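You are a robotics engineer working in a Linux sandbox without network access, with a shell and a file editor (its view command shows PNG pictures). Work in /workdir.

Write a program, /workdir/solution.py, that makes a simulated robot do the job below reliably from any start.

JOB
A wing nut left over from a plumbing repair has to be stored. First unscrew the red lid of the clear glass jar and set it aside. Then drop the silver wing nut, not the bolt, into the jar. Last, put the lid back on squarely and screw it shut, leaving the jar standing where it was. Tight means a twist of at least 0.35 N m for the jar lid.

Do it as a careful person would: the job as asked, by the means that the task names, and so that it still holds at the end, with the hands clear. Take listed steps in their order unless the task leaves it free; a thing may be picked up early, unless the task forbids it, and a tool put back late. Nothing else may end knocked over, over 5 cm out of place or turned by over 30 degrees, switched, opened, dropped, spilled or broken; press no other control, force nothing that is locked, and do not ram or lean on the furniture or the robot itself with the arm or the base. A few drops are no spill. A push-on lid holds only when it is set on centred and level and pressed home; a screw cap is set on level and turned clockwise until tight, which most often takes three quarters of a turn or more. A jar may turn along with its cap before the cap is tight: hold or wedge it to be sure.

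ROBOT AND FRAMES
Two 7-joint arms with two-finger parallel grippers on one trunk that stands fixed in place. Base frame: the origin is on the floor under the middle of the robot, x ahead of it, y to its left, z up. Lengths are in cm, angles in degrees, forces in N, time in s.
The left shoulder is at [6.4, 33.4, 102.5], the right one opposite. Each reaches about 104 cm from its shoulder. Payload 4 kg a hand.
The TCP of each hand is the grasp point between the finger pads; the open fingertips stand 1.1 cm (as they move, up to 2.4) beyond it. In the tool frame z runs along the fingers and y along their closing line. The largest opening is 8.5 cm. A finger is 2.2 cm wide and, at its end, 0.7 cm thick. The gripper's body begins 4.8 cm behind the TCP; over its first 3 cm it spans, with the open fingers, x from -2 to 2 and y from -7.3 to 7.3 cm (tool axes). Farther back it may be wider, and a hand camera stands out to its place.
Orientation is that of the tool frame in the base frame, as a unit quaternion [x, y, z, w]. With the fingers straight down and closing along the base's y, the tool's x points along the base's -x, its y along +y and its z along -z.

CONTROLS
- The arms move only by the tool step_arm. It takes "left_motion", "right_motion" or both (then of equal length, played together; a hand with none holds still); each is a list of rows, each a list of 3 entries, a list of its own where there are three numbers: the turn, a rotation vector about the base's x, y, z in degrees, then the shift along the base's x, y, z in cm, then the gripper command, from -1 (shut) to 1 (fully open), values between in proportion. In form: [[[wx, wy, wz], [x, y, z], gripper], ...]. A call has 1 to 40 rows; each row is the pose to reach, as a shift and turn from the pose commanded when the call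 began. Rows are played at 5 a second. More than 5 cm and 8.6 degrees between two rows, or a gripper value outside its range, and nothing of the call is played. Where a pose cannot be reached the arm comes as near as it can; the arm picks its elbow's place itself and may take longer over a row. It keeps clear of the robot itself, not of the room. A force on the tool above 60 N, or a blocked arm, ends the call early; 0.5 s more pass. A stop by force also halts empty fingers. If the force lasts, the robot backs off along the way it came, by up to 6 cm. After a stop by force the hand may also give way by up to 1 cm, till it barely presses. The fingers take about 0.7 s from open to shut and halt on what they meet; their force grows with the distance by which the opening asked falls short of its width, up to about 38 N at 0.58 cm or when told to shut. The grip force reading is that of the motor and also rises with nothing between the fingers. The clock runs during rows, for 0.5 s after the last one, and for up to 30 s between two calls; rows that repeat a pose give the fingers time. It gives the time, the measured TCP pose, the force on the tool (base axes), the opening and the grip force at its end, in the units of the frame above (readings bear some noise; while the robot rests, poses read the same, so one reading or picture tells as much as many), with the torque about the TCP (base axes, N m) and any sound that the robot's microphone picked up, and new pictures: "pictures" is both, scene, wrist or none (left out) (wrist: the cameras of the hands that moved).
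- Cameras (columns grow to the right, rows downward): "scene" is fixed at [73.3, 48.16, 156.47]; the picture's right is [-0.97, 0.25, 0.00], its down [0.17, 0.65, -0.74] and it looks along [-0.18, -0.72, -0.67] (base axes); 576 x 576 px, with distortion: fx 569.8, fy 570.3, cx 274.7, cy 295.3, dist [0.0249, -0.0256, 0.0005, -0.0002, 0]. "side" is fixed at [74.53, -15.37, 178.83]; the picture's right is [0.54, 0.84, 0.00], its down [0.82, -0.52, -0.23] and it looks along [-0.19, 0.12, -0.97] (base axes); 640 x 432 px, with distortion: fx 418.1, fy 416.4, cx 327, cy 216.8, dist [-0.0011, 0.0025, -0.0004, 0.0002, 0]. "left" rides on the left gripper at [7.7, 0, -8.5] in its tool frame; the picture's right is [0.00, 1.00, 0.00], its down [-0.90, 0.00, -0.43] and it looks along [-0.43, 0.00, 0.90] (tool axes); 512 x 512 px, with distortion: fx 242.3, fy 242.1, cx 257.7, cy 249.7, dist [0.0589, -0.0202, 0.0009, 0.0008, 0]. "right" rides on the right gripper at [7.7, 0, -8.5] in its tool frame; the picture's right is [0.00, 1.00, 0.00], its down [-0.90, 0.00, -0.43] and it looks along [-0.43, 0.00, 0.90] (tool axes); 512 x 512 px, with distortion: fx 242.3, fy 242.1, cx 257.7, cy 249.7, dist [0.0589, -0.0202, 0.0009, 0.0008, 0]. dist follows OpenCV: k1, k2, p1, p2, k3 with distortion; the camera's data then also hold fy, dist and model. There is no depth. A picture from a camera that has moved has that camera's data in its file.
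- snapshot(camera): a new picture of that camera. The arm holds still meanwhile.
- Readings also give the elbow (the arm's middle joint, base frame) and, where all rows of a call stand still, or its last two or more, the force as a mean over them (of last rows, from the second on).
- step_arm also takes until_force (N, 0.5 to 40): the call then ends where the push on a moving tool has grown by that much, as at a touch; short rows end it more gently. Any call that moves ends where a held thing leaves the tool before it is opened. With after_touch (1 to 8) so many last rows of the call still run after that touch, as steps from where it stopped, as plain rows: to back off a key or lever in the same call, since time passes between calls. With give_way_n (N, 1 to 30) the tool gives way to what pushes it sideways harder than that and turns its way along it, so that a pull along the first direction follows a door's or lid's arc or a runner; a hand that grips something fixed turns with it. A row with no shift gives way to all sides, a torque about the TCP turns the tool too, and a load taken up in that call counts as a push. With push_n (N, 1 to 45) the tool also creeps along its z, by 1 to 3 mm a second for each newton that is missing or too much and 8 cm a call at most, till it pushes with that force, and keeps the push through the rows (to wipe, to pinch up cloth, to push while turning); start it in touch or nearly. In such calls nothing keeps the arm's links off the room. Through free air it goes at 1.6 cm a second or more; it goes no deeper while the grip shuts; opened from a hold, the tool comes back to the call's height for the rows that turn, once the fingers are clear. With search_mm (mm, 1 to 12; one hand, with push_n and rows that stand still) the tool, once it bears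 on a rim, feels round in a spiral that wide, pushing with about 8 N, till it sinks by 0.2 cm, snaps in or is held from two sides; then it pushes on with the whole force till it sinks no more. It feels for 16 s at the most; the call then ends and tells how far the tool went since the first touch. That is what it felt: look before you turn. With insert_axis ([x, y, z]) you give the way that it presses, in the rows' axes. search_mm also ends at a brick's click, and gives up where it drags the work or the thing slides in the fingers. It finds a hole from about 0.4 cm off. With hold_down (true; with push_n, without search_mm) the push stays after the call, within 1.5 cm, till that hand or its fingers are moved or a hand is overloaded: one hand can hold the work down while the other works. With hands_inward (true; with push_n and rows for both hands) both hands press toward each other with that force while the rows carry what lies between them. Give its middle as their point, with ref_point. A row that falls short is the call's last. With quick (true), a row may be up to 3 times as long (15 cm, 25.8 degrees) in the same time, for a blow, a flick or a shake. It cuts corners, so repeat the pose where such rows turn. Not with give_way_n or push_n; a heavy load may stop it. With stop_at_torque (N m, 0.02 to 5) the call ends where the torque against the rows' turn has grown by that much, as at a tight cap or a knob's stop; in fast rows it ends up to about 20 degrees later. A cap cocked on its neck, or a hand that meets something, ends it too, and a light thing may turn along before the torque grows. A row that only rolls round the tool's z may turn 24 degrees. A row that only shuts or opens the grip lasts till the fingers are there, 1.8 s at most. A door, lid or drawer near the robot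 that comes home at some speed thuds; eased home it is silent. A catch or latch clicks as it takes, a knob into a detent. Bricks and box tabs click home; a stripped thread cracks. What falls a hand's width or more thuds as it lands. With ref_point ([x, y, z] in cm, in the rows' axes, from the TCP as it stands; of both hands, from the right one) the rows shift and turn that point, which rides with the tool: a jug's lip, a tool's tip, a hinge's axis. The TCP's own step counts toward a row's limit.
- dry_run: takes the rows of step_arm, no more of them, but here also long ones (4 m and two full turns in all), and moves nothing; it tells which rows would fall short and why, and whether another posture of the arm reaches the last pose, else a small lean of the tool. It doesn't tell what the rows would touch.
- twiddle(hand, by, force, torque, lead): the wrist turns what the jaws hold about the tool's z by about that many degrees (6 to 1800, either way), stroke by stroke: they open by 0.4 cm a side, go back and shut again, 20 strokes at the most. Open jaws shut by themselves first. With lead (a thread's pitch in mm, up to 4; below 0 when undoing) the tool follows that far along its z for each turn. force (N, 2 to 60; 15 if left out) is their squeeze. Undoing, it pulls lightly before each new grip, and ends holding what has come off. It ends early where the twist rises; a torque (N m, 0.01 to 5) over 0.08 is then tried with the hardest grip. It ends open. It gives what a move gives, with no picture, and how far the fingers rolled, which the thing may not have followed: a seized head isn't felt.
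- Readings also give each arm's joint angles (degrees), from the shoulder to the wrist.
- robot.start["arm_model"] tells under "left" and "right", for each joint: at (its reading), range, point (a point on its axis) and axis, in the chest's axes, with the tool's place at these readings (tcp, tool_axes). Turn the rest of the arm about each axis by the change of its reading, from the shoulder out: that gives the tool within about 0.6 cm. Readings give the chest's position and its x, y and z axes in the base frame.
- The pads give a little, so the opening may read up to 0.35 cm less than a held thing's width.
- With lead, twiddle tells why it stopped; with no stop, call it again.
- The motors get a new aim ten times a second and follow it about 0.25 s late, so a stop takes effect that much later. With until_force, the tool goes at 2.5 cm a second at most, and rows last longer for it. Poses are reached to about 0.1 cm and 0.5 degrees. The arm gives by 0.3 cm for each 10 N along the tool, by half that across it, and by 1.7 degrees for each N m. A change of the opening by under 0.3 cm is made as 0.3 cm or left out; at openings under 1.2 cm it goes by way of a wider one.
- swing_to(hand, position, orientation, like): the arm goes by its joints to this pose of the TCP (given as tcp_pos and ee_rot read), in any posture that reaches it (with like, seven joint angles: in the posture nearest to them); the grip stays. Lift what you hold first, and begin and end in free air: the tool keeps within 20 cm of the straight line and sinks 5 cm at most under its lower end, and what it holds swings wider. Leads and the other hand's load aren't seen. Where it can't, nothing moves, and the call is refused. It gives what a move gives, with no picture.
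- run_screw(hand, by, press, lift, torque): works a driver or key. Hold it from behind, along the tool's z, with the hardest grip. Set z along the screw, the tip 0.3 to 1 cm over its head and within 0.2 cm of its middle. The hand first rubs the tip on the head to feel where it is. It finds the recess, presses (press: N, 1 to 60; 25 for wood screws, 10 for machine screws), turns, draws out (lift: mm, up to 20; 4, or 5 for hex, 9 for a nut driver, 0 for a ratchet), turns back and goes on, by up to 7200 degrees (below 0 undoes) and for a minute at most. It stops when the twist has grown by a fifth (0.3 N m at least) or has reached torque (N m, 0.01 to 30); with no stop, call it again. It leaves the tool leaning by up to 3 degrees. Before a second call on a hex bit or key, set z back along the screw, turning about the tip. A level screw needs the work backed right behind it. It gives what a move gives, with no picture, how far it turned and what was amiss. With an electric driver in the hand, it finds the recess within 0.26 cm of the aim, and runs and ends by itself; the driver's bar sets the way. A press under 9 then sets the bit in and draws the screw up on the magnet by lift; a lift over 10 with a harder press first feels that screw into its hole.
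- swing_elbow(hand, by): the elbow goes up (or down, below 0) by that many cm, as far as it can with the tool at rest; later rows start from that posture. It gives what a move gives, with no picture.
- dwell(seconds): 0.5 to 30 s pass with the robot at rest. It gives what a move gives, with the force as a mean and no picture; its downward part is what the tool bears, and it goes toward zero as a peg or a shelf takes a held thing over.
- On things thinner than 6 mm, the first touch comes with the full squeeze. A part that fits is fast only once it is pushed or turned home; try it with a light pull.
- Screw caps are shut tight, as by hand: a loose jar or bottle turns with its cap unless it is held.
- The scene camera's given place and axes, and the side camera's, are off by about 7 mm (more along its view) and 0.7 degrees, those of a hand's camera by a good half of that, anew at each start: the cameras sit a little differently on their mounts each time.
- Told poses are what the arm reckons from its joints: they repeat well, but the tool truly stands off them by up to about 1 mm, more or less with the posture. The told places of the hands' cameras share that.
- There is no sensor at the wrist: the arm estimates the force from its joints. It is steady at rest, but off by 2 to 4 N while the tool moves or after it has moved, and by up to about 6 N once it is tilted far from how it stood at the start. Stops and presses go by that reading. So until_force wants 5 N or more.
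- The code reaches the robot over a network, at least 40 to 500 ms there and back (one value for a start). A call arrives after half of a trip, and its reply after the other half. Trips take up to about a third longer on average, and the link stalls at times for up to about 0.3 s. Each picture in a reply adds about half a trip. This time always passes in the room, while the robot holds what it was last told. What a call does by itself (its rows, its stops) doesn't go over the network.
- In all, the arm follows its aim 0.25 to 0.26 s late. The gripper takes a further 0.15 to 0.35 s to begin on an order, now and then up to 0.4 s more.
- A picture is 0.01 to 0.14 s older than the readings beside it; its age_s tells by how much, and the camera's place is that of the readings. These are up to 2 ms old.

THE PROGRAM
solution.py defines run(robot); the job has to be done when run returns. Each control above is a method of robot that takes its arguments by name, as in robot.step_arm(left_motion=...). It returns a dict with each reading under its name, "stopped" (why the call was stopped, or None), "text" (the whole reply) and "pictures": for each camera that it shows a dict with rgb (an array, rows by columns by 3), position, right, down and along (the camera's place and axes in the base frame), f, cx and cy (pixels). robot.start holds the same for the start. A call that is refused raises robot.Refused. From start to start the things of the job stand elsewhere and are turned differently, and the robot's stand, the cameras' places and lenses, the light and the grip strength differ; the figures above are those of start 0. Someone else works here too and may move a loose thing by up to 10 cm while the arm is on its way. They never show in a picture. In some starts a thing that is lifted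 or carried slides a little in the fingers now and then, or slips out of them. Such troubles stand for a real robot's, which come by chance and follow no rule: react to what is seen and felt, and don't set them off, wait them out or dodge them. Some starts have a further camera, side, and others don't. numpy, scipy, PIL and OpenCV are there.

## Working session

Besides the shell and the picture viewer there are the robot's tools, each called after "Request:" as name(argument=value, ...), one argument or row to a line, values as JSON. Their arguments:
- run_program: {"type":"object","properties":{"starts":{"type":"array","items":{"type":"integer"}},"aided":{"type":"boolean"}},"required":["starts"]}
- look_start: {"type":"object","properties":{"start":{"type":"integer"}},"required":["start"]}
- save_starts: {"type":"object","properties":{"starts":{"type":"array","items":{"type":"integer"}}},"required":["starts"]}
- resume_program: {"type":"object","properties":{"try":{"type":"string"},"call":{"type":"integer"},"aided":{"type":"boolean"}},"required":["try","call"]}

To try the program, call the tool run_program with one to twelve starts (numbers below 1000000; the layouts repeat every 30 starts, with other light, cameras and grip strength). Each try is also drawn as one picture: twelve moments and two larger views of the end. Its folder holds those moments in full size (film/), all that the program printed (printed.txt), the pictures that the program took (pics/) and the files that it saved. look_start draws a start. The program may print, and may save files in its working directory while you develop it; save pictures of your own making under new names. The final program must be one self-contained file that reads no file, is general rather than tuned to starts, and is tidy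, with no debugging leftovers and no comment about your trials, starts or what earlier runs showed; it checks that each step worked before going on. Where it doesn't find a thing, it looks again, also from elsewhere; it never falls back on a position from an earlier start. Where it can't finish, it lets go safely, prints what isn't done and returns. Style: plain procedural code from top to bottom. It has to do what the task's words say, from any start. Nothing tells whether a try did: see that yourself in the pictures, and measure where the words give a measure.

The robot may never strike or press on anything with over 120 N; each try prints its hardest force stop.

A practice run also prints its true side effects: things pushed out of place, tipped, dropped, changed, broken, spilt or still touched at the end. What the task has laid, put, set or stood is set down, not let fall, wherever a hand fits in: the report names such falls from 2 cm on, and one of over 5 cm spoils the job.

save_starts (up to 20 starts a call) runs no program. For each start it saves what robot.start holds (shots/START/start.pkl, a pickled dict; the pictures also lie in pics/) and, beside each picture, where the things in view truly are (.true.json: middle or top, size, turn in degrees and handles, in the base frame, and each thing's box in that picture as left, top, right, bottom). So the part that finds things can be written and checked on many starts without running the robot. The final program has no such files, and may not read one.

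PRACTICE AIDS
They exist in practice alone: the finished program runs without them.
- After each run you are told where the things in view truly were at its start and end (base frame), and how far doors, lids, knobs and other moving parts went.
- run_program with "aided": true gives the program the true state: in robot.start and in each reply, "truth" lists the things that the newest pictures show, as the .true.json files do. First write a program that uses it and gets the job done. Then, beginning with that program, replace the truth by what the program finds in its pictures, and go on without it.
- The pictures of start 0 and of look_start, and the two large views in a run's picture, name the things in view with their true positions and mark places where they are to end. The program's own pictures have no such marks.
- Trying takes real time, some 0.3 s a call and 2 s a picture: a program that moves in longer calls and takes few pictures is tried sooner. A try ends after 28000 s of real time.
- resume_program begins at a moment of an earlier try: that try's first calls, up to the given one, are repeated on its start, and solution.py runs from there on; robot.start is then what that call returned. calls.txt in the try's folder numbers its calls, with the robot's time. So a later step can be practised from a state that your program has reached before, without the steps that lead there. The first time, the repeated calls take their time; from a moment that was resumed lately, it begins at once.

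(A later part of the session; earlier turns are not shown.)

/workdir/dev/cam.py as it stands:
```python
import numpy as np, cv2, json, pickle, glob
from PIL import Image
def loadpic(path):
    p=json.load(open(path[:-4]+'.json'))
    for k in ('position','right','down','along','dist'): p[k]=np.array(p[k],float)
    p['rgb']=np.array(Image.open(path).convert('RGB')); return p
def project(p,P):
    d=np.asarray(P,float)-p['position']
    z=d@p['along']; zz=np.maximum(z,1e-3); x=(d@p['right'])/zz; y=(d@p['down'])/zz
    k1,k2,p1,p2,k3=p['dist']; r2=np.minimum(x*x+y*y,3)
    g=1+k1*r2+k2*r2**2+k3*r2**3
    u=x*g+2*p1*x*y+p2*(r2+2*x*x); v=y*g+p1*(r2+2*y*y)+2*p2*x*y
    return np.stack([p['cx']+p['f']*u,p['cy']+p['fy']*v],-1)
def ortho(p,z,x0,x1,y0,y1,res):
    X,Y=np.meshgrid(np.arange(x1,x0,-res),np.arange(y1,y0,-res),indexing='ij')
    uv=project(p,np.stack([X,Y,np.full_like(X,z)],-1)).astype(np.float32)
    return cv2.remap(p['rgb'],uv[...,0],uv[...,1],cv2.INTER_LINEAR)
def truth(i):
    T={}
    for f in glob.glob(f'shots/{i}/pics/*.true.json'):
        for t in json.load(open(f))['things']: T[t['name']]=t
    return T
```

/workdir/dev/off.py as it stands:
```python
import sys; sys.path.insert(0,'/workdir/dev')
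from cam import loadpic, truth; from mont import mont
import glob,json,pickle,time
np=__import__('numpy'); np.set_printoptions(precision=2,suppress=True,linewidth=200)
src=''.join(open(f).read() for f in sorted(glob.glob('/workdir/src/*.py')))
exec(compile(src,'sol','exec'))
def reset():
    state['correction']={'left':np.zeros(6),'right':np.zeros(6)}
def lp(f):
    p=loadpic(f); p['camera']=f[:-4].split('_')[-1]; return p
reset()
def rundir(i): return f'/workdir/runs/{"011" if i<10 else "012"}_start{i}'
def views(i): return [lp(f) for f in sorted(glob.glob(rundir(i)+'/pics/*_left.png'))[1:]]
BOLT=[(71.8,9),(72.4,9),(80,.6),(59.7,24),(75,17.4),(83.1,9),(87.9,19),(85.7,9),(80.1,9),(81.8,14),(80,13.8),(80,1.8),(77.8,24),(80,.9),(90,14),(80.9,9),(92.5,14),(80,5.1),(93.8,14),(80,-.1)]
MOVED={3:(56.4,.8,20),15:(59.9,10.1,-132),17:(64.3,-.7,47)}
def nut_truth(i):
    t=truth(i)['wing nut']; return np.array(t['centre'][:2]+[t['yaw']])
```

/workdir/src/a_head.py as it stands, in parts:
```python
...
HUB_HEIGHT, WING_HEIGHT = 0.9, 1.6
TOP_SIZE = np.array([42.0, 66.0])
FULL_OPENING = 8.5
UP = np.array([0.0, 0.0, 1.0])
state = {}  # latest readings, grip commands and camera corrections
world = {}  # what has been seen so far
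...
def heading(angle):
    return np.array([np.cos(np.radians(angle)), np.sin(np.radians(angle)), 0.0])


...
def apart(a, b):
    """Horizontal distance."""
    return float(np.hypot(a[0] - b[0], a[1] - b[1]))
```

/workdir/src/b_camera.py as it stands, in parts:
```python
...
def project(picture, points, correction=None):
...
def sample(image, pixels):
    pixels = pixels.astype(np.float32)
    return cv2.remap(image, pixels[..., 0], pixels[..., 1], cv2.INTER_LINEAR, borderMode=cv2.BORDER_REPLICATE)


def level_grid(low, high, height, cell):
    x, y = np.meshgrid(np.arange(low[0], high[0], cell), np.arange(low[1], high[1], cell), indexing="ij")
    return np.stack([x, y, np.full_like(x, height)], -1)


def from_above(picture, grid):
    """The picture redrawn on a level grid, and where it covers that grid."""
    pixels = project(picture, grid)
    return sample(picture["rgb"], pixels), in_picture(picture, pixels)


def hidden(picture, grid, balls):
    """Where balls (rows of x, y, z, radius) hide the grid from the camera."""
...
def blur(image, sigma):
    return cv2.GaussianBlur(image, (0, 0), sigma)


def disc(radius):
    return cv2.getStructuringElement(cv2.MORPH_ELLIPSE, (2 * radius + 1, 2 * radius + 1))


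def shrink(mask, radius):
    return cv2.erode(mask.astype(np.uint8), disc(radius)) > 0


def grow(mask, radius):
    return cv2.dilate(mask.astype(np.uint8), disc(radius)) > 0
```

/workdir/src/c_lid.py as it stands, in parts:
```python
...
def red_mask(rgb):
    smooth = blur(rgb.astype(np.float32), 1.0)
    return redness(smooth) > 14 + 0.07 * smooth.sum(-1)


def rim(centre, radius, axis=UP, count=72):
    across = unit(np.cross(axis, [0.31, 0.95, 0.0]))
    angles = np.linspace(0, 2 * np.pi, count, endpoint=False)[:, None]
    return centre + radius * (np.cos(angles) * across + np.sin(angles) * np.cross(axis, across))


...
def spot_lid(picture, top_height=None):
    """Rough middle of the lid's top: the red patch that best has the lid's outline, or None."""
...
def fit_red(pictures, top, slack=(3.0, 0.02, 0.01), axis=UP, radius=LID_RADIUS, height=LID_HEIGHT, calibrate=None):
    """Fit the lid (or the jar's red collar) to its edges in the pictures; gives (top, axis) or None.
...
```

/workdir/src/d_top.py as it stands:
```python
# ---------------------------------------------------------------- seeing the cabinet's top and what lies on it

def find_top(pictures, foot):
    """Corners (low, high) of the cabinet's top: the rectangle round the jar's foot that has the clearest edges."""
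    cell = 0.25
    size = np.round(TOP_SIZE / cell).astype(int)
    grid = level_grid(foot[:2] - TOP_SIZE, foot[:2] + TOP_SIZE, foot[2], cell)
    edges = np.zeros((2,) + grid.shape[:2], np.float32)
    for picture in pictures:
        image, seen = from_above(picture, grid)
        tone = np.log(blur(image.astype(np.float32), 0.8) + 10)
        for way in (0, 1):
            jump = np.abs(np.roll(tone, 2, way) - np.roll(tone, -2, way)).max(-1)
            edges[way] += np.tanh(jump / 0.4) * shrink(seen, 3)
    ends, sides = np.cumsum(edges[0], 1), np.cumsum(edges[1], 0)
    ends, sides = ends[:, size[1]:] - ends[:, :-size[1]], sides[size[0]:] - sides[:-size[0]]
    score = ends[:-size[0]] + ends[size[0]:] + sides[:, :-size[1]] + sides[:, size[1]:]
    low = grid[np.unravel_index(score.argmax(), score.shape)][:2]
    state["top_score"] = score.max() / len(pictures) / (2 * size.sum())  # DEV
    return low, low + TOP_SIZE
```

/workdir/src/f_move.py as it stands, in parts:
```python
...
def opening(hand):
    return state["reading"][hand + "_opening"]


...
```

View /workdir/dev/m.png

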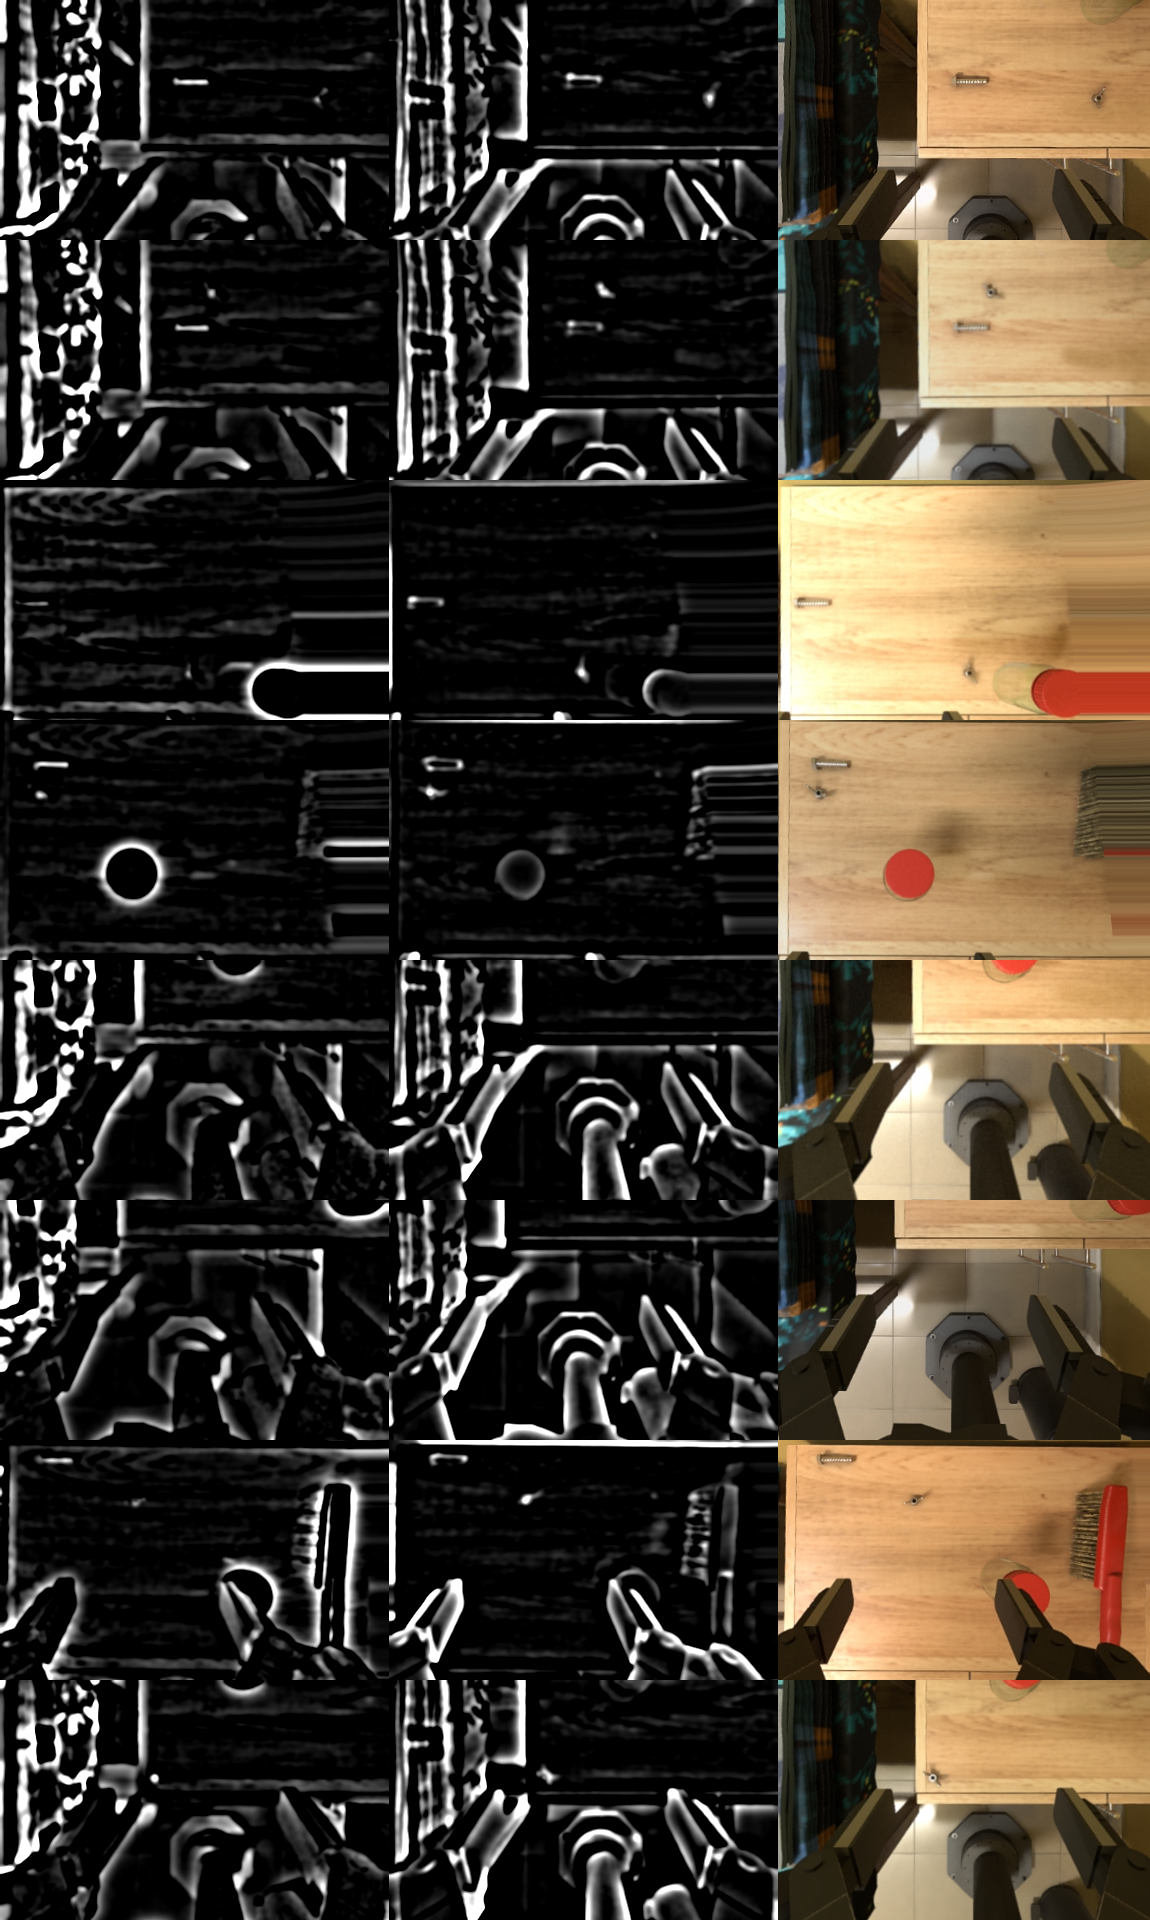

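```bash
cd /workdir; python3 - <<'E'
s=open('/workdir/src/d_top.py').read()
a=s.index('    edges = np.zeros'); b=s.index('    low = grid')
s=s[:a]+'''    rise = np.zeros((2,) + grid.shape[:2], np.float32)
    for picture in pictures:
        image, seen = from_above(picture, grid)
        tone = np.log(blur(image[..., 0].astype(np.float32), 0.8) + 10)
        for way in (0, 1):
            rise[way] += np.tanh((np.roll(tone, -2, way) - np.roll(tone, 2, way)) / 0.3) * shrink(seen, 3)
    ends, sides = np.cumsum(rise[0], 1), np.cumsum(rise[1], 0)
    ends, sides = ends[:, size[1]:] - ends[:, :-size[1]], sides[size[0]:] - sides[:-size[0]]
    score = ends[:-size[0]] - ends[size[0]:] + sides[:, :-size[1]] - sides[:, size[1]:]
'''+s[b:]
s=s.replace("the rectangle round the jar's foot that has the clearest edges","the bright rectangle round the jar's foot")
open('/workdir/src/d_top.py','w').write(s)
E
cat > dev/t3.py <<'E'
exec(open('dev/off.py').read())
ims=[]
for i in range(20):
    V=views(i)[:2]; T=truth(i); j=np.array(T['glass jar']['centre'])+[0,0,5.2]
    s=[spot_lid(p) for p in V]; P=[p for p,a in zip(V,s) if a is not None]; a=[a for a in s if a is not None][0]
    r=fit_red(P,a,(3,3,.01))
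    foot=r[0]-10.1*UP
    o=[]
    for W in (V,V[:1],V[1:]):
        lo,hi=find_top(W,foot); o.append((float(lo[0].round(1)),float(hi[1].round(1)),round(float(state['top_score']),2)))
    print(i,o)
E
python3 dev/t3.py
```

```text
0 [(58.8, 18.1, 0.46), (58.8, 18.1, 0.56), (58.5, 18.3, 0.36)]
1 [(59.3, 18.9, 0.34), (59.8, 18.6, 0.36), (59.3, 18.9, 0.35)]
2 [(58.9, 23.3, 0.53), (58.9, 23.3, 0.7), (58.9, 23.1, 0.37)]
3 [(48.2, 32.9, 0.65), (48.2, 32.9, 0.74), (48.4, 33.1, 0.57)]
4 [(53.9, 22.8, 0.47), (53.9, 22.8, 0.65), (53.1, 34.8, 0.39)]
5 [(58.4, 17.4, 0.45), (58.4, 17.4, 0.54), (58.4, 17.6, 0.35)]
6 [(53.8, 28.5, 0.55), (53.8, 28.5, 0.75), (53.8, 28.3, 0.35)]
7 [(58.3, 17.8, 0.45), (58.3, 17.8, 0.56), (58.3, 18.1, 0.34)]
8 [(63.3, 18.0, 0.45), (63.3, 18.0, 0.61), (63.5, 17.8, 0.29)]
9 [(53.6, 23.1, 0.51), (53.6, 23.4, 0.69), (53.1, 22.9, 0.39)]
10 [(58.5, 18.2, 0.47), (58.2, 18.2, 0.6), (58.5, 18.2, 0.35)]
11 [(58.9, 22.8, 0.47), (58.9, 22.8, 0.58), (58.9, 22.8, 0.36)]
12 [(38.7, 33.7, 0.54), (38.9, 33.7, 0.59), (38.4, 33.7, 0.52)]
13 [(58.2, 22.7, 0.48), (58.5, 22.7, 0.59), (58.2, 22.7, 0.37)]
14 [(59.0, 23.2, 0.5), (59.0, 23.2, 0.64), (59.0, 23.2, 0.37)]
15 [(53.8, 17.8, 0.5), (53.8, 17.8, 0.66), (53.8, 18.1, 0.34)]
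16 [(53.8, 23.6, 0.5), (53.8, 23.6, 0.67), (53.3, 35.3, 0.51)]
17 [(58.5, 17.8, 0.49), (58.5, 17.8, 0.62), (58.5, 17.8, 0.36)]
18 [(58.8, 22.9, 0.49), (58.8, 22.9, 0.61), (58.8, 23.1, 0.37)]
19 [(58.9, 23.3, 0.45), (58.9, 23.0, 0.57), (58.9, 23.5, 0.37)]
```

```bash
cd /workdir; cat > src/e_model.py <<'E'
# ---------------------------------------------------------------- room to move: hands and things as balls

def ball(centre, radius):
    return np.r_[centre, radius][None]


def hand_balls(position, rotation, width=FULL_OPENING):
    finger, knuckle, tip = width / 2 + 0.4, 3.0 + 0.26 * width, fingertip(width)
    half = [[0, finger, tip - 0.6, 1.0], [0, finger + 0.2, tip - 2.2, 1.2], [0, knuckle - 0.3, -3.6, 1.9],
            [0, knuckle, -6.6, 2.2], [0, 2.2, -7.6, 2.6], [-4.1, 1.2, -9.6, 1.4], [8.1, 0.7, -9.9, 2.1],
            [5.8, 2.6, -15.3, 2.4]]
    middle = [[4.6, 0, -11.2, 2.0], [0, 0, -11.5, 3.8]] + [[0, 0, z, 4.6] for z in (-16.5, -21, -26, -WRIST_LENGTH)]
    balls = np.vstack([half, np.multiply(half, [1, -1, 1, 1]), middle])
    balls[:, :3] = position + rotation.apply(balls[:, :3])
    return balls


def fingertip(width):
    """How far the fingertips stand beyond the TCP at this opening."""
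    return float(np.interp(width, [1.2, 4.2, 6.1, FULL_OPENING], [2.4, 2.15, 1.8, 1.1]))


def jar_balls(foot):
    return np.vstack([ball(foot + UP * height, radius) for height, radius in ((2, 3.9), (5, 3.9), (7.5, 3.9))])


E
sed -i 's/^FULL_OPENING = 8.5/FULL_OPENING, WRIST_LENGTH = 8.5, 30.9/' src/a_head.py
cat >> src/d_top.py <<'E'
def top_view(picture, height, cell, low=None, high=None):
    """Log colours of the cabinet's top as seen in a picture, with the grid and where nothing stands in the way."""
    grid = level_grid(world["low"] if low is None else low, world["high"] if high is None else high,
                      world["table"] + height, cell)
    image, seen = from_above(picture, grid)
    seen &= ~hidden(picture, grid, picture["cover"] + [0, 0, 0, 0.5]) & ~grow(red_mask(image), round(0.6 / cell))
    return grid, np.log(image.astype(np.float32) + 8), seen


def dips(values, length):
    """How far each cell lies under its surroundings, for hollows shorter than length in every direction."""
    lines = [np.ones((1, length)), np.ones((length, 1)), np.eye(length * 5 // 7 | 1), np.eye(length * 5 // 7 | 1)[::-1]]
    return np.min([cv2.morphologyEx(values, cv2.MORPH_CLOSE, line.astype(np.uint8)) for line in lines], 0) - values


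def shifted(values, offset):
    return cv2.warpAffine(values, np.float32([[1, 0, -offset[1]], [0, 1, -offset[0]]]), values.shape[::-1])


def peaks(values, least, spacing):
    tops = np.argwhere((values > least) & (values == cv2.dilate(values, disc(spacing))))
    return sorted(map(tuple, tops), key=lambda at: -values[at])


def find_bolt(picture):
    """Strength and balls of the longest grey streak."""
    cell = 0.15
    grid, tone, seen = top_view(picture, HUB_HEIGHT, cell)
    grey = dips(blur(tone[..., 0] - tone[..., 2], 1.0), 49) * seen
    rough = np.abs(blur(tone.mean(-1), 0.8) - blur(tone.mean(-1), 3.0)) * seen
    metal = blur(grey + rough, 2.0)
    angles = np.arange(0, 180, 15)
    bars = np.array([np.min([shifted(metal, heading(angle) * along / cell) for along in np.linspace(-2.3, 2.3, 5)], 0)
                     for angle in angles])
    way, *at = np.unravel_index(bars.argmax(), bars.shape)
    return bars.max(), np.vstack([ball(grid[tuple(at)] + heading(angles[way]) * along, 1.2) for along in range(-3, 4)])


def find_specks(picture):
    """Small dark spots, as (strength, place), the strongest first."""
    grid, tone, seen = top_view(picture, HUB_HEIGHT, 0.15)
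    dark = dips(blur(tone.mean(-1), 1.2), 15) * shrink(seen, 3)
    return [(float(dark[at]), grid[at]) for at in peaks(dark, 0.12, 14)]


E
cat >> dev/off.py <<'E'
def covered(p,i,extra=True):
    ax=np.array([p['right'],p['down'],p['along']]); T=np.array([[0,1,0],[-.9,0,-.43],[-.43,0,.9]])
    R=Rotation.from_matrix(ax.T@T); tcp=p['position']-R.apply([7.7,0,-8.5])
    Tr=truth(i); j=np.array(Tr['glass jar']['centre'])-[0,0,4.9]
    p['cover']=np.vstack([hand_balls(tcp,R),jar_balls(j)]); return p
TOPS=[(59,18),(59,18),(59,23),(49,33),(54,23),(59,18),(54,28),(59,18),(64,18),(54,23),(59,18),(59,23),(39,33),(59,23),(59,23),(54,18),(54,23),(59,18),(59,23),(59,23)]
def setworld(i):
    world.update(table=80.,low=np.array([TOPS[i][0],TOPS[i][1]-66.]),high=np.array([TOPS[i][0]+42.,TOPS[i][1]]))
E
cat > dev/t3.py <<'E'
exec(open('dev/off.py').read())
for i in range(20):
    setworld(i); n=nut_truth(i)
    o=''
    for p in views(i)[:2]:
        covered(p,i)
        s,b=find_bolt(p); o+=f' | bolt {s:.2f} {apart(b[3],BOLT[i]):.1f} '
        for s,q in find_specks(p)[:5]:
            o+=f'{s:.2f}'+('N' if apart(q,n)<1.5 else 'B' if apart(q,BOLT[i])<4.2 else f'({q[0]-TOPS[i][0]:.0f},{q[1]-TOPS[i][1]:.0f})')+' '
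    print(i,o)
E
time python3 dev/t3.py
```

```text
0  | bolt 0.21 43.6 0.74N 0.42(27,-51) 0.35(1,-32) 0.32B 0.30(21,-52)  | bolt 0.30 0.2 0.64N 0.44B 0.37B 0.19(2,-32) 
1  | bolt 0.17 0.6 0.42N 0.26B 0.25(28,-52) 0.23B 0.20(24,-52)  | bolt 0.25 0.9 0.49N 0.35B 0.29B 0.24(0,-35) 0.18(0,-22) 
2  | bolt 0.50 26.6 0.46N 0.40(2,-33) 0.33(27,-52) 0.32B 0.28B  | bolt 0.59 23.3 0.47N 0.27B 0.26B 0.26(0,-32) 0.23(22,-0) 
3  | bolt 0.36 14.0 0.61N 0.27(21,-52) 0.25(27,-53) 0.18(1,-33) 0.17(20,-0)  | bolt 0.40 19.1 0.64N 0.38B 0.34(5,-0) 0.29(25,-0) 0.29B 
4  | bolt 0.37 5.7 0.45N 0.31B 0.30B 0.23(27,-52) 0.23(22,-0)  | bolt 0.44 7.5 0.64N 0.41B 0.38B 0.37(25,-0) 0.34(19,-0) 
5  | bolt 0.38 17.1 0.46(16,-0) 0.45N 0.34(27,-53) 0.27B 0.24B  | bolt 0.41 13.5 0.76N 0.44(19,-0) 0.31B 0.29(15,-0) 0.29B 
6  | bolt 0.25 0.8 0.55N 0.40B 0.28B 0.26(1,-33) 0.20(27,-52)  | bolt 0.37 0.4 0.77N 0.50B 0.42B 0.33(27,-52) 0.23(33,-52) 
7  | bolt 0.25 21.7 0.41N 0.33(27,-52) 0.23B 0.22B 0.19(26,-54)  | bolt 0.27 0.4 0.65N 0.28B 0.26B 0.20(1,-33) 0.14(20,-0) 
8  | bolt 0.49 9.1 0.66N 0.44(19,-55) 0.39B 0.33(7,-0) 0.30(1,-1)  | bolt 0.34 10.0 0.89N 0.38B 0.35B 0.33(1,-1) 0.26(17,-0) 
9  | bolt 0.19 10.7 0.73N 0.36B 0.32B 0.27(33,-52) 0.27(22,-51)  | bolt 0.33 9.5 0.69N 0.43B 0.35B 0.35(20,-0) 0.16(17,-0) 
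10  | bolt 0.26 0.0 0.58N 0.35B 0.34B 0.27(27,-52) 0.24(22,-51)  | bolt 0.28 0.2 0.62N 0.35B 0.31B 0.17(1,-32) 
11  | bolt 0.53 22.3 0.47N 0.31(19,-0) 0.29B 0.28(27,-52) 0.22B  | bolt 0.54 22.1 0.65N 0.47(22,-0) 0.25B 0.21B 0.19(0,-33) 
12  | bolt 0.42 17.8 0.70N 0.47(0,-37) 0.46B 0.38(26,-0) 0.31B  | bolt 0.40 42.9 1.13N 0.79(0,-26) 0.52B 0.42(30,-52) 0.33(25,-51) 
13  | bolt 0.47 25.4 0.49N 0.31(19,-0) 0.24(24,-53) 0.22(26,-52) 0.21B  | bolt 0.44 26.4 0.67N 0.48(22,-0) 0.32(18,-1) 0.31B 0.28(1,-32) 
14  | bolt 0.52 23.3 0.46B 0.43N 0.34(2,-33) 0.29B 0.26(27,-51)  | bolt 0.59 17.5 0.75N 0.50B 0.45B 0.33(22,-0) 0.31(0,-38) 
15  | bolt 0.17 0.2 0.47N 0.42(33,-52) 0.27B 0.23(19,-54) 0.18(23,-54)  | bolt 0.28 0.4 0.40N 0.40(0,-32) 0.29B 0.27B 0.22(0,-0) 
16  | bolt 0.24 0.6 0.57N 0.30(33,-54) 0.28B 0.25B 0.25(23,-51)  | bolt 0.30 0.3 0.85N 0.39B 0.39B 0.13(32,-45) 
17  | bolt 0.61 18.1 0.70N 0.38(16,-0) 0.36(25,-54) 0.34(10,-0) 0.31(26,-52)  | bolt 0.58 14.8 1.01N 0.37(15,-0) 0.36(19,-0) 0.32B 0.32B 
18  | bolt 0.27 0.6 0.64N 0.57B 0.37(27,-52) 0.37B 0.31(1,-33)  | bolt 0.35 0.6 0.74N 0.52B 0.36B 0.30(2,-33) 0.16(0,-6) 
19  | bolt 0.26 0.3 0.58N 0.28(1,-32) 0.28B 0.27B 0.20(28,-53)  | bolt 0.30 0.1 1.05N 0.26B 0.26B 0.16(2,-32) 0.15(33,-45) 
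real	0m3.922s
user	0m4.246s
sys	0m0.472s
```

```bash
cd /workdir; cat >> src/d_top.py <<'E'
def wing_direction(picture, hub):
    """Bearing of a standing nut's wings, and how clearly they show as two thin ridges on either side of the hub."""
    tone = np.log(blur(picture["rgb"].astype(np.float32), 0.6) + 8)
    radii = np.linspace(0.8, 1.8, 11)[:, None, None]
    across = np.arange(-7, 8)[:, None] * 0.05
    sides = []
    for angle in range(0, 360, 3):
        points = hub + radii * heading(angle) + across * heading(angle + 90) + UP * 0.65 * (radii - 0.7)
        profile = sample(tone, project(picture, points))
        left, middle, right = profile[:, :-10], profile[:, 5:-5], profile[:, 10:]
        ridge = np.abs(2 * middle - left - right) - np.abs(left - right)
        sides.append(np.sqrt(np.maximum(ridge, 0).mean(-1).max(-1)).mean())
    both = np.multiply(sides[:60], sides[60:])
    both = both + np.roll(both, 1) + np.roll(both, -1)
    state["wings"] = both  # DEV
    return 3.0 * both.argmax(), float(both.max() / 3)


def find_hub(picture, near, span):
    """Depth and middle of the deepest dark hole with a lighter ring all round it."""
    cell = 0.05
    grid, tone, seen = top_view(picture, HUB_HEIGHT, cell, np.maximum(near[:2] - span, world["low"]),
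                                np.minimum(near[:2] + span, world["high"]))
    light = blur(tone.mean(-1), 1.5)
    ring = np.array([shifted(light, heading(angle) * 0.47 / cell) for angle in range(0, 360, 30)])
    hole = blur((np.sort(ring, 0)[2] - blur(light, 2.0)) * seen, 1.5)
    at = np.unravel_index(hole.argmax(), hole.shape)
    return float(hole[at]), grid[at]


E
cat > dev/t3.py <<'E'
exec(open('dev/off.py').read())
for i in range(20):
    setworld(i); o=''
    for k,p in enumerate(views(i)):
        if k==0: continue
        n=nut_truth(i)
        if i in MOVED and k>=2: n=np.array(MOVED[i])
        covered(p,i)
        s,h=find_hub(p,n,5 if i in MOVED else 2); w,c=wing_direction(p,h); W=state['wings']; d=np.abs((np.arange(60)*3-w+90)%180-90)
        sb,hb=find_hub(p,np.array(BOLT[i]),3.2)
        o+=f' | {s:.2f} e{apart(h,n):.1f} w{(w-n[2]+90)%180-90:+3.0f} {c:.2f}/{W[d>20].max()/3:.2f} b{sb:.2f}'
    print(i,o)
E
time python3 dev/t3.py
```

```text
0  | 0.57 e0.1 w -5 0.13/0.05 b0.20 | 1.32 e0.3 w +1 0.32/0.04 b0.07 | 1.26 e0.3 w +1 0.46/0.04 b0.10 | 1.16 e0.3 w +1 0.51/0.03 b0.00
1  | 0.45 e0.9 w-35 0.03/0.02 b0.23 | 0.85 e0.7 w +1 0.08/0.02 b0.33 | 1.13 e0.6 w +1 0.12/0.02 b0.40 | 1.10 e0.6 w -2 0.17/0.02 b0.34
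2  | 0.93 e0.2 w -1 0.15/0.02 b0.17 | 1.14 e0.3 w -1 0.26/0.05 b0.13 | 1.37 e0.3 w -1 0.36/0.09 b0.00 | 1.13 e0.2 w +2 0.26/0.07 b0.00
3  | 0.77 e0.6 w +1 0.22/0.03 b0.22 | 0.19 e4.3 w+73 0.14/0.10 b0.15 | 1.30 e2.9 w+16 0.19/0.04 b0.07 | 1.01 e0.6 w +7 0.14/0.05 b0.01
4  | 0.49 e0.1 w+10 0.04/0.02 b0.22 | 1.00 e0.2 w +1 0.18/0.02 b0.00 | 1.03 e0.1 w +1 0.12/0.04 b0.00 | 1.07 e0.2 w +1 0.12/0.03 b0.00
5  | 0.92 e0.7 w -2 0.08/0.03 b0.26 | 1.16 e0.8 w -2 0.26/0.06 b0.42 | 1.31 e0.7 w +1 0.39/0.05 b0.68 | 1.11 e0.8 w +1 0.25/0.07 b0.04
6  | 0.85 e0.6 w -1 0.17/0.07 b0.30 | 1.20 e0.5 w -1 0.19/0.02 b0.46 | 1.37 e0.4 w +2 0.29/0.04 b0.54 | 1.15 e0.4 w -1 0.27/0.03 b0.60
7  | 0.61 e0.3 w -6 0.03/0.02 b0.23 | 0.89 e0.3 w +0 0.10/0.04 b0.36 | 0.91 e0.3 w +0 0.12/0.04 b0.34 | 0.86 e0.3 w +0 0.08/0.05 b0.32
8  | 0.80 e0.3 w +5 0.10/0.05 b0.28 | 1.25 e0.2 w +2 0.24/0.05 b0.34 | 1.38 e0.2 w -1 0.29/0.05 b0.28 | 1.39 e0.3 w -1 0.34/0.05 b0.23
9  | 0.58 e0.3 w +6 0.23/0.11 b0.19 | 1.46 e0.2 w +0 0.30/0.04 b0.00 | 1.47 e0.1 w +0 0.36/0.03 b0.00 | 1.40 e0.2 w +3 0.46/0.04 b0.19
10  | 0.40 e0.2 w -1 0.30/0.07 b0.21 | 1.30 e0.2 w +2 0.31/0.03 b0.00 | 1.27 e0.2 w -1 0.32/0.04 b0.00 | 1.31 e0.3 w +2 0.25/0.04 b0.00
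11  | 0.72 e0.3 w -5 0.08/0.05 b0.21 | 1.22 e0.3 w +1 0.14/0.05 b0.35 | 1.30 e0.4 w +1 0.24/0.05 b0.46 | 1.16 e0.4 w +1 0.20/0.08 b0.36
12  | 1.13 e0.4 w +0 0.15/0.03 b0.25 | 1.33 e0.3 w -3 0.23/0.02 b0.24 | 1.45 e0.3 w -3 0.34/0.04 b0.19 | 1.34 e0.3 w -3 0.34/0.04 b0.27
13  | 0.97 e0.4 w -2 0.12/0.03 b0.18 | 1.13 e0.3 w -2 0.28/0.06 b0.19 | 1.36 e0.3 w -2 0.33/0.04 b0.15 | 1.06 e0.2 w -2 0.26/0.04 b0.11
14  | 0.95 e0.2 w +2 0.15/0.02 b0.32 | 1.10 e0.3 w -1 0.26/0.05 b0.46 | 1.38 e0.4 w -1 0.42/0.08 b0.01 | 1.18 e0.3 w -1 0.34/0.05 b0.00
15  | 0.76 e0.1 w +0 0.29/0.03 b0.17 | 0.26 e5.3 w+42 1.06/0.02 b0.00 | 0.31 e5.6 w+42 1.24/0.03 b0.00 | 0.91 e0.2 w+21 0.16/0.14 b0.00
16  | 0.90 e0.4 w +1 0.19/0.03 b0.33 | 1.34 e0.3 w +1 0.53/0.04 b0.41 | 1.41 e0.3 w +1 0.66/0.07 b0.59 | 1.35 e0.2 w +1 0.56/0.07 b0.00
17  | 0.92 e0.3 w+30 0.09/0.07 b0.24 | 0.38 e3.9 w+40 0.43/0.05 b0.30 | 0.35 e3.7 w+40 0.28/0.07 b0.31 | 0.97 e0.5 w +1 0.14/0.10 b0.35
18  | 0.62 e0.7 w-35 0.04/0.03 b0.35 | 1.21 e0.2 w +1 0.39/0.05 b0.34 | 1.30 e0.2 w -2 0.37/0.05 b0.28 | 1.29 e0.0 w -2 0.50/0.05 b0.31
19  | 1.19 e0.4 w -1 0.25/0.05 b0.20 | 1.28 e0.5 w -1 0.63/0.07 b0.36 | 1.41 e0.5 w +2 0.80/0.07 b0.23 | 1.27 e0.6 w -1 0.63/0.06 b0.12
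real	0m2.743s
user	0m2.727s
sys	0m0.197s
```

```bash
cd /workdir; python3 - <<'E'
s=open('/workdir/src/d_top.py').read()
a=s.index('def top_view'); b=s.index('def dips')
s=s[:a]+'''def find_brush(picture):
    """Balls round the tall red thing that isn't the lid."""
    grid = level_grid(world["low"], world["high"], world["table"] + BRUSH_HEIGHT - 1, 0.3)
    image, seen = from_above(picture, grid)
    red = shrink(red_mask(image) & seen & ~hidden(picture, grid, jar_balls(world["jar"]) + [0, 0, 0, 1.5]), 1)
    tops = grid[::4, ::4][red[::4, ::4]]
    return np.vstack([np.c_[tops - UP * depth, np.full(len(tops), 1.3)] for depth in (0.0, 2.4, 4.8)])


def top_view(picture, cell, low, high):
    """A grid at the height of small parts, the picture's log colours on it, and where nothing stands in the way."""
    grid = level_grid(low, high, world["table"] + HUB_HEIGHT, cell)
    image, seen = from_above(picture, grid)
    covers = np.vstack([picture["hands"], world["brush"], jar_balls(world["jar"])]) + [0, 0, 0, 0.5]
    seen &= ~hidden(picture, grid, covers) & ~grow(red_mask(image), round(0.6 / cell))
    return grid, np.log(image.astype(np.float32) + 8), seen


def inner_view(picture):
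    """The top without its edges and the gap over the doors, on a coarse grid."""
    return top_view(picture, COARSE, world["low"] + [2.6, 1.0], world["high"] - 1.0)


'''+s[b:]
s=s.replace('''    cell = 0.15
    grid, tone, seen = top_view(picture, HUB_HEIGHT, cell)
''','''    grid, tone, seen = inner_view(picture)
''').replace('heading(angle) * along / cell) for along in np.linspace(-2.3, 2.3, 5)], 0)','heading(angle) * along / COARSE) for along in np.linspace(-2.3, 2.3, 5)], 0)')
s=s.replace('top_view(picture, HUB_HEIGHT, 0.15)','inner_view(picture)')
s=s.replace('''top_view(picture, HUB_HEIGHT, cell, np.maximum(near[:2] - span, world["low"]),
                                np.minimum(near[:2] + span, world["high"]))''','''top_view(picture, cell, np.maximum(near[:2] - span, world["low"]),
                                np.minimum(near[:2] + span, world["high"]))''')
open('/workdir/src/d_top.py','w').write(s)
s=open('/workdir/src/a_head.py').read()
s=s.replace('TOP_SIZE =','BRUSH_HEIGHT = 7.8\nCOARSE = 0.15\nTOP_SIZE =')
open('/workdir/src/a_head.py','w').write(s)
s=open('/workdir/dev/off.py').read()
s=s.replace("p['cover']=np.vstack([hand_balls(tcp,R),jar_balls(j)]); return p","p['hands']=hand_balls(tcp,R); world['jar']=j; return p")
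open('/workdir/dev/off.py','w').write(s)
E
cat > dev/t3.py <<'E'
exec(open('dev/off.py').read())
for i in range(20):
    setworld(i); n=nut_truth(i)
    o=''
    V=[covered(p,i) for p in views(i)]
    B=[find_brush(p) for p in V[:2]]; world['brush']=np.vstack(B)
    b=world['brush']; o+=f'brush {[len(x)//3 for x in B]} x {b[:,0].min()-TOPS[i][0]:.0f}..{b[:,0].max()-TOPS[i][0]:.0f} y {b[:,1].min()-TOPS[i][1]:.1f}..{b[:,1].max()-TOPS[i][1]:.1f}'
    for p in V[:2]:
        s,b=find_bolt(p); o+=f' | bolt {s:.2f} {apart(b[3],BOLT[i]):.1f} '
        for s,q in find_specks(p)[:5]:
            if apart(q,BOLT[i])>4.2 or apart(q,n)<1.5: o+=f'{s:.2f}'+('N' if apart(q,n)<1.5 else f'({q[0]-TOPS[i][0]:.0f},{q[1]-TOPS[i][1]:.0f})')+' '
    o+='|'+' '.join(f'{s:.2f}/{apart(b[3],BOLT[i]):.0f}' for s,b in map(find_bolt,V[2:]))
    print(i,o)
E
time python3 dev/t3.py
```

```text
0 brush [62, 0] x 6..32 y -52.8..-50.4 | bolt 0.21 0.4 0.75N 0.19(32,-45) 0.13(31,-65)  | bolt 0.30 0.3 0.65N |0.05/2 0.07/23 0.05/23
1 brush [63, 0] x 7..32 y -52.8..-49.2 | bolt 0.17 0.6 0.41N  | bolt 0.24 0.9 0.54N |0.16/1 0.30/7 0.28/8
2 brush [58, 0] x 7..32 y -52.8..-50.4 | bolt 0.18 0.2 0.40N 0.18(32,-45) 0.13(30,-65)  | bolt 0.29 0.3 0.62N 0.14(32,-45) |0.17/1 0.06/18 0.06/25
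3 brush [53, 52] x 6..32 y -54.0..-50.4 | bolt 0.13 54.1 0.63N 0.16(32,-46)  | bolt 0.12 0.2 0.64N |0.24/2 0.18/1 0.09/24
4 brush [56, 0] x 7..32 y -54.0..-50.4 | bolt 0.08 16.4 0.45N 0.14(32,-45)  | bolt 0.17 20.5 0.60N 0.13(32,-45) |0.07/13 0.07/13 0.06/28
5 brush [68, 0] x 6..32 y -54.0..-50.4 | bolt 0.22 1.2 0.46N 0.17(32,-46)  | bolt 0.30 0.9 0.87N |0.29/1 0.33/1 0.36/17
6 brush [55, 0] x 6..32 y -54.0..-50.4 | bolt 0.25 0.9 0.57N 0.17(32,-45)  | bolt 0.35 0.4 0.81N 0.16(33,-45) |0.25/0 0.23/0 0.27/0
7 brush [60, 0] x 6..32 y -54.0..-50.4 | bolt 0.20 0.4 0.41N 0.13(32,-46)  | bolt 0.27 0.4 0.56N |0.19/0 0.18/0 0.19/1
8 brush [57, 0] x 6..31 y -54.0..-50.4 | bolt 0.13 1.1 0.66N 0.19(32,-45)  | bolt 0.25 0.5 0.85N |0.29/1 0.27/1 0.26/1
9 brush [61, 0] x 6..32 y -54.0..-50.4 | bolt 0.14 0.5 0.72N 0.19(32,-45)  | bolt 0.28 0.3 0.70N |0.33/9 0.33/10 0.24/15
10 brush [60, 0] x 6..32 y -54.0..-50.4 | bolt 0.22 0.1 0.58N 0.16(32,-45)  | bolt 0.23 0.1 0.62N |0.12/9 0.08/17 0.08/17
11 brush [57, 0] x 7..32 y -54.0..-50.4 | bolt 0.19 0.9 0.49N  | bolt 0.29 0.6 0.67N |0.24/1 0.23/21 0.45/20
12 brush [52, 51] x 7..32 y -52.8..-49.2 | bolt 0.36 36.1 0.72N 0.18(32,-45) 0.18(3,-30)  | bolt 0.47 37.8 1.13N 0.21(32,-44) |0.64/8 0.36/19 0.40/10
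13 brush [54, 0] x 6..31 y -52.8..-50.4 | bolt 0.16 0.6 0.47N 0.17(31,-45) 0.14(17,-3)  | bolt 0.27 0.8 0.64N 0.15(31,-45) |0.17/1 0.15/1 0.09/21
14 brush [58, 0] x 7..32 y -52.8..-50.4 | bolt 0.25 0.1 0.41N 0.18(32,-45) 0.12(30,-65)  | bolt 0.30 0.4 0.77N 0.15(32,-44) |0.27/1 0.18/32 0.16/28
15 brush [59, 0] x 7..32 y -54.0..-50.4 | bolt 0.17 0.3 0.49N 0.15(33,-46)  | bolt 0.30 0.4 0.42N |0.06/23 0.07/22 0.08/21
16 brush [59, 0] x 7..32 y -52.8..-49.2 | bolt 0.25 0.6 0.61N 0.16(32,-45)  | bolt 0.30 0.2 0.85N 0.14(32,-44) |0.26/0 0.29/1 0.20/31
17 brush [57, 0] x 6..31 y -54.0..-50.4 | bolt 0.17 0.4 0.71N 0.21(32,-45) 0.13(39,-54)  | bolt 0.28 0.7 0.96N 0.12(32,-2) |0.27/0 0.27/1 0.31/1
18 brush [55, 0] x 7..32 y -54.0..-50.4 | bolt 0.26 0.7 0.68N  | bolt 0.35 0.7 0.72N 0.14(33,-46) |0.24/0 0.25/0 0.26/0
19 brush [59, 0] x 7..32 y -54.0..-50.4 | bolt 0.26 0.3 0.57N 0.17(33,-45) 0.12(41,-2)  | bolt 0.31 0.1 0.98N 0.16(33,-45) |0.17/0 0.10/25 0.09/26
real	0m6.058s
user	0m7.068s
sys	0m0.727s
```

```bash
cd /workdir; cat > dev/t3.py <<'E'
exec(open('dev/off.py').read())
ims=[]
world['brush']=np.zeros((0,4))
for i,k in ((5,3),(6,4),(6,3),(16,3),(14,2),(11,3),(1,3),(7,2),(4,1),(3,1),(12,1),(18,3)):
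    setworld(i); p=covered(views(i)[k],i); b=np.array(BOLT[i])
    s,h=find_hub(p,b,3.2)
    g=level_grid(b-5,b+5,80.9,.04); im=from_above(p,g)[0].copy()
    c=(h[:2]-b+5)/.04; cv2.circle(im,(int(c[1]),int(c[0])),12,(0,0,255),1)
    ims.append(im[::-1,::-1][:250,:250])
cv2.imwrite('dev/m.png',np.vstack([np.hstack(ims[:6]),np.hstack(ims[6:])])[...,::-1])
E
python3 dev/t3.py
```

```text
(no output)
```

View /workdir/dev/m.png

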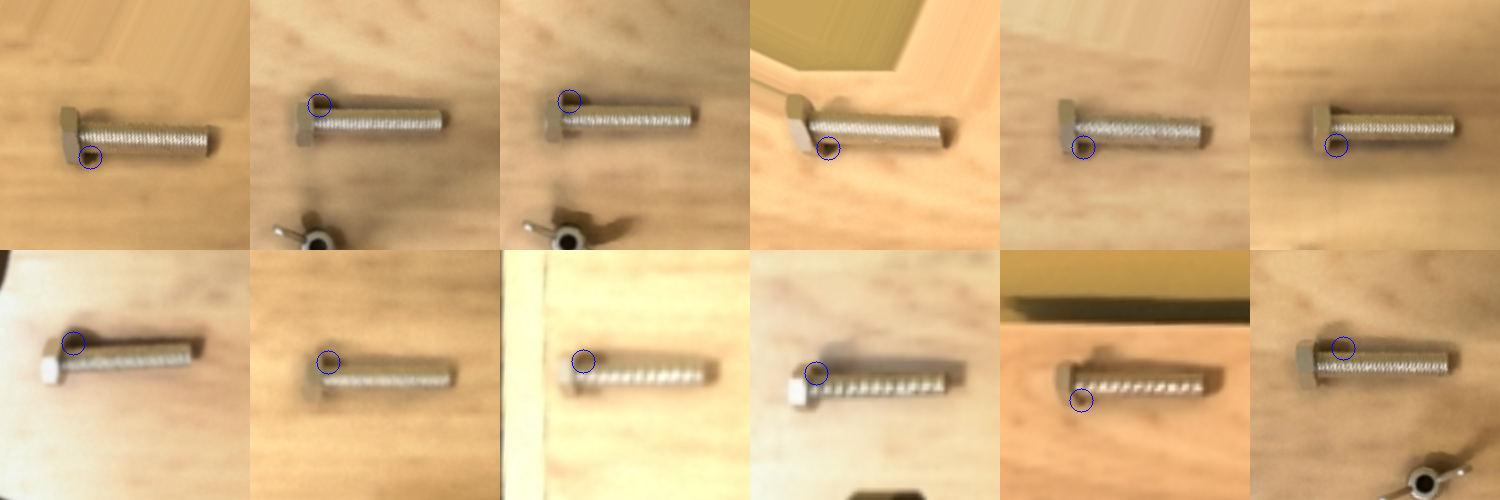

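```bash
cd /workdir; cat > dev/t3.py <<'E'
exec(open('dev/off.py').read())
world['brush']=np.zeros((0,4))
def feats(p,h):
    tone=np.log(blur(p['rgb'].astype(np.float32),.5)+8)
    S=lambda r: sample(tone,project(p,rim(h,r,count=24))[None])[0]
    c,ring,out=S(.1),S(.48),S(2.4)
    ch=lambda t:t[:,0]-t[:,2]
    w=np.median(ch(out))
    return np.median(ring[:,0])-c[:,0].mean(), np.median(out[:,0])-c[:,0].mean(), np.percentile(ch(ring),75)/w, ch(c).mean()/w, np.percentile(ring[:,2],25)-c[:,2].mean()
N=[];B=[]
for i in range(20):
    setworld(i)
    for k,p in enumerate(views(i)):
        if k<2: continue
        n=nut_truth(i); covered(p,i)
        if i in MOVED:
            n=np.array(MOVED[i])
        if i not in MOVED or k==4:
            s,h=find_hub(p,n,2); N.append((s,)+feats(p,h)+(wing_direction(p,h)[1],))
        s,h=find_hub(p,np.array(BOLT[i]),3.2)
        if s>.2: B.append((s,)+feats(p,h)+(wing_direction(p,h)[1],))
for A in (N,B): print(len(A));print(np.percentile(A,[0,10,50,90,100],axis=0))
E
python3 dev/t3.py
```

```text
54
[[0.85 1.18 1.16 0.06 0.65 1.4  0.08]
 [0.98 1.33 1.6  0.41 1.08 1.65 0.12]
 [1.26 1.55 1.85 0.51 1.25 1.97 0.29]
 [1.39 1.74 2.04 0.65 1.49 2.18 0.52]
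 [1.47 1.85 2.24 0.79 1.63 2.24 0.8 ]]
30
[[0.23 0.4  0.68 0.91 1.14 0.49 0.03]
 [0.27 0.48 0.83 0.98 1.26 0.58 0.05]
 [0.35 0.6  0.9  1.11 1.45 0.7  0.09]
 [0.55 0.85 1.25 1.24 2.03 1.01 0.17]
 [0.68 1.03 1.43 2.89 3.74 1.28 0.27]]
```

```bash
cd /workdir; cat > dev/t3.py <<'E'
exec(open('dev/off.py').read())
ims=[]
for i in range(20):
    setworld(i); V=[covered(p,i) for p in views(i)[:2]]
    world['brush']=np.vstack([find_brush(p) for p in V])
    M=0
    for p in V:
        grid,tone,seen=inner_view(p)
        t=blur(tone,.8)
        d=np.stack([np.abs(t[...,c]-cv2.medianBlur((t[...,c]*45).astype(np.uint8),31)/45-.011) for c in (0,2)]).max(0).astype(np.float32)
        r=blur(np.abs(blur(tone[...,2],.8)-blur(tone[...,2],3))*shrink(seen,4),2)
        M=np.maximum(M,r)
    im=from_above(V[0],grid)[0].copy()//2
    im[M>.04]=(0,0,255); im[M>.055]=(0,255,0); im[M>.07]=(255,255,255)
    ims.append(cv2.resize(im[::-1,::-1],(390,240),interpolation=cv2.INTER_AREA))
cv2.imwrite('dev/m.png',np.vstack([np.hstack(ims[k:k+4]) for k in range(0,20,4)])[...,::-1])
E
python3 dev/t3.py
```

```text
(no output)
```

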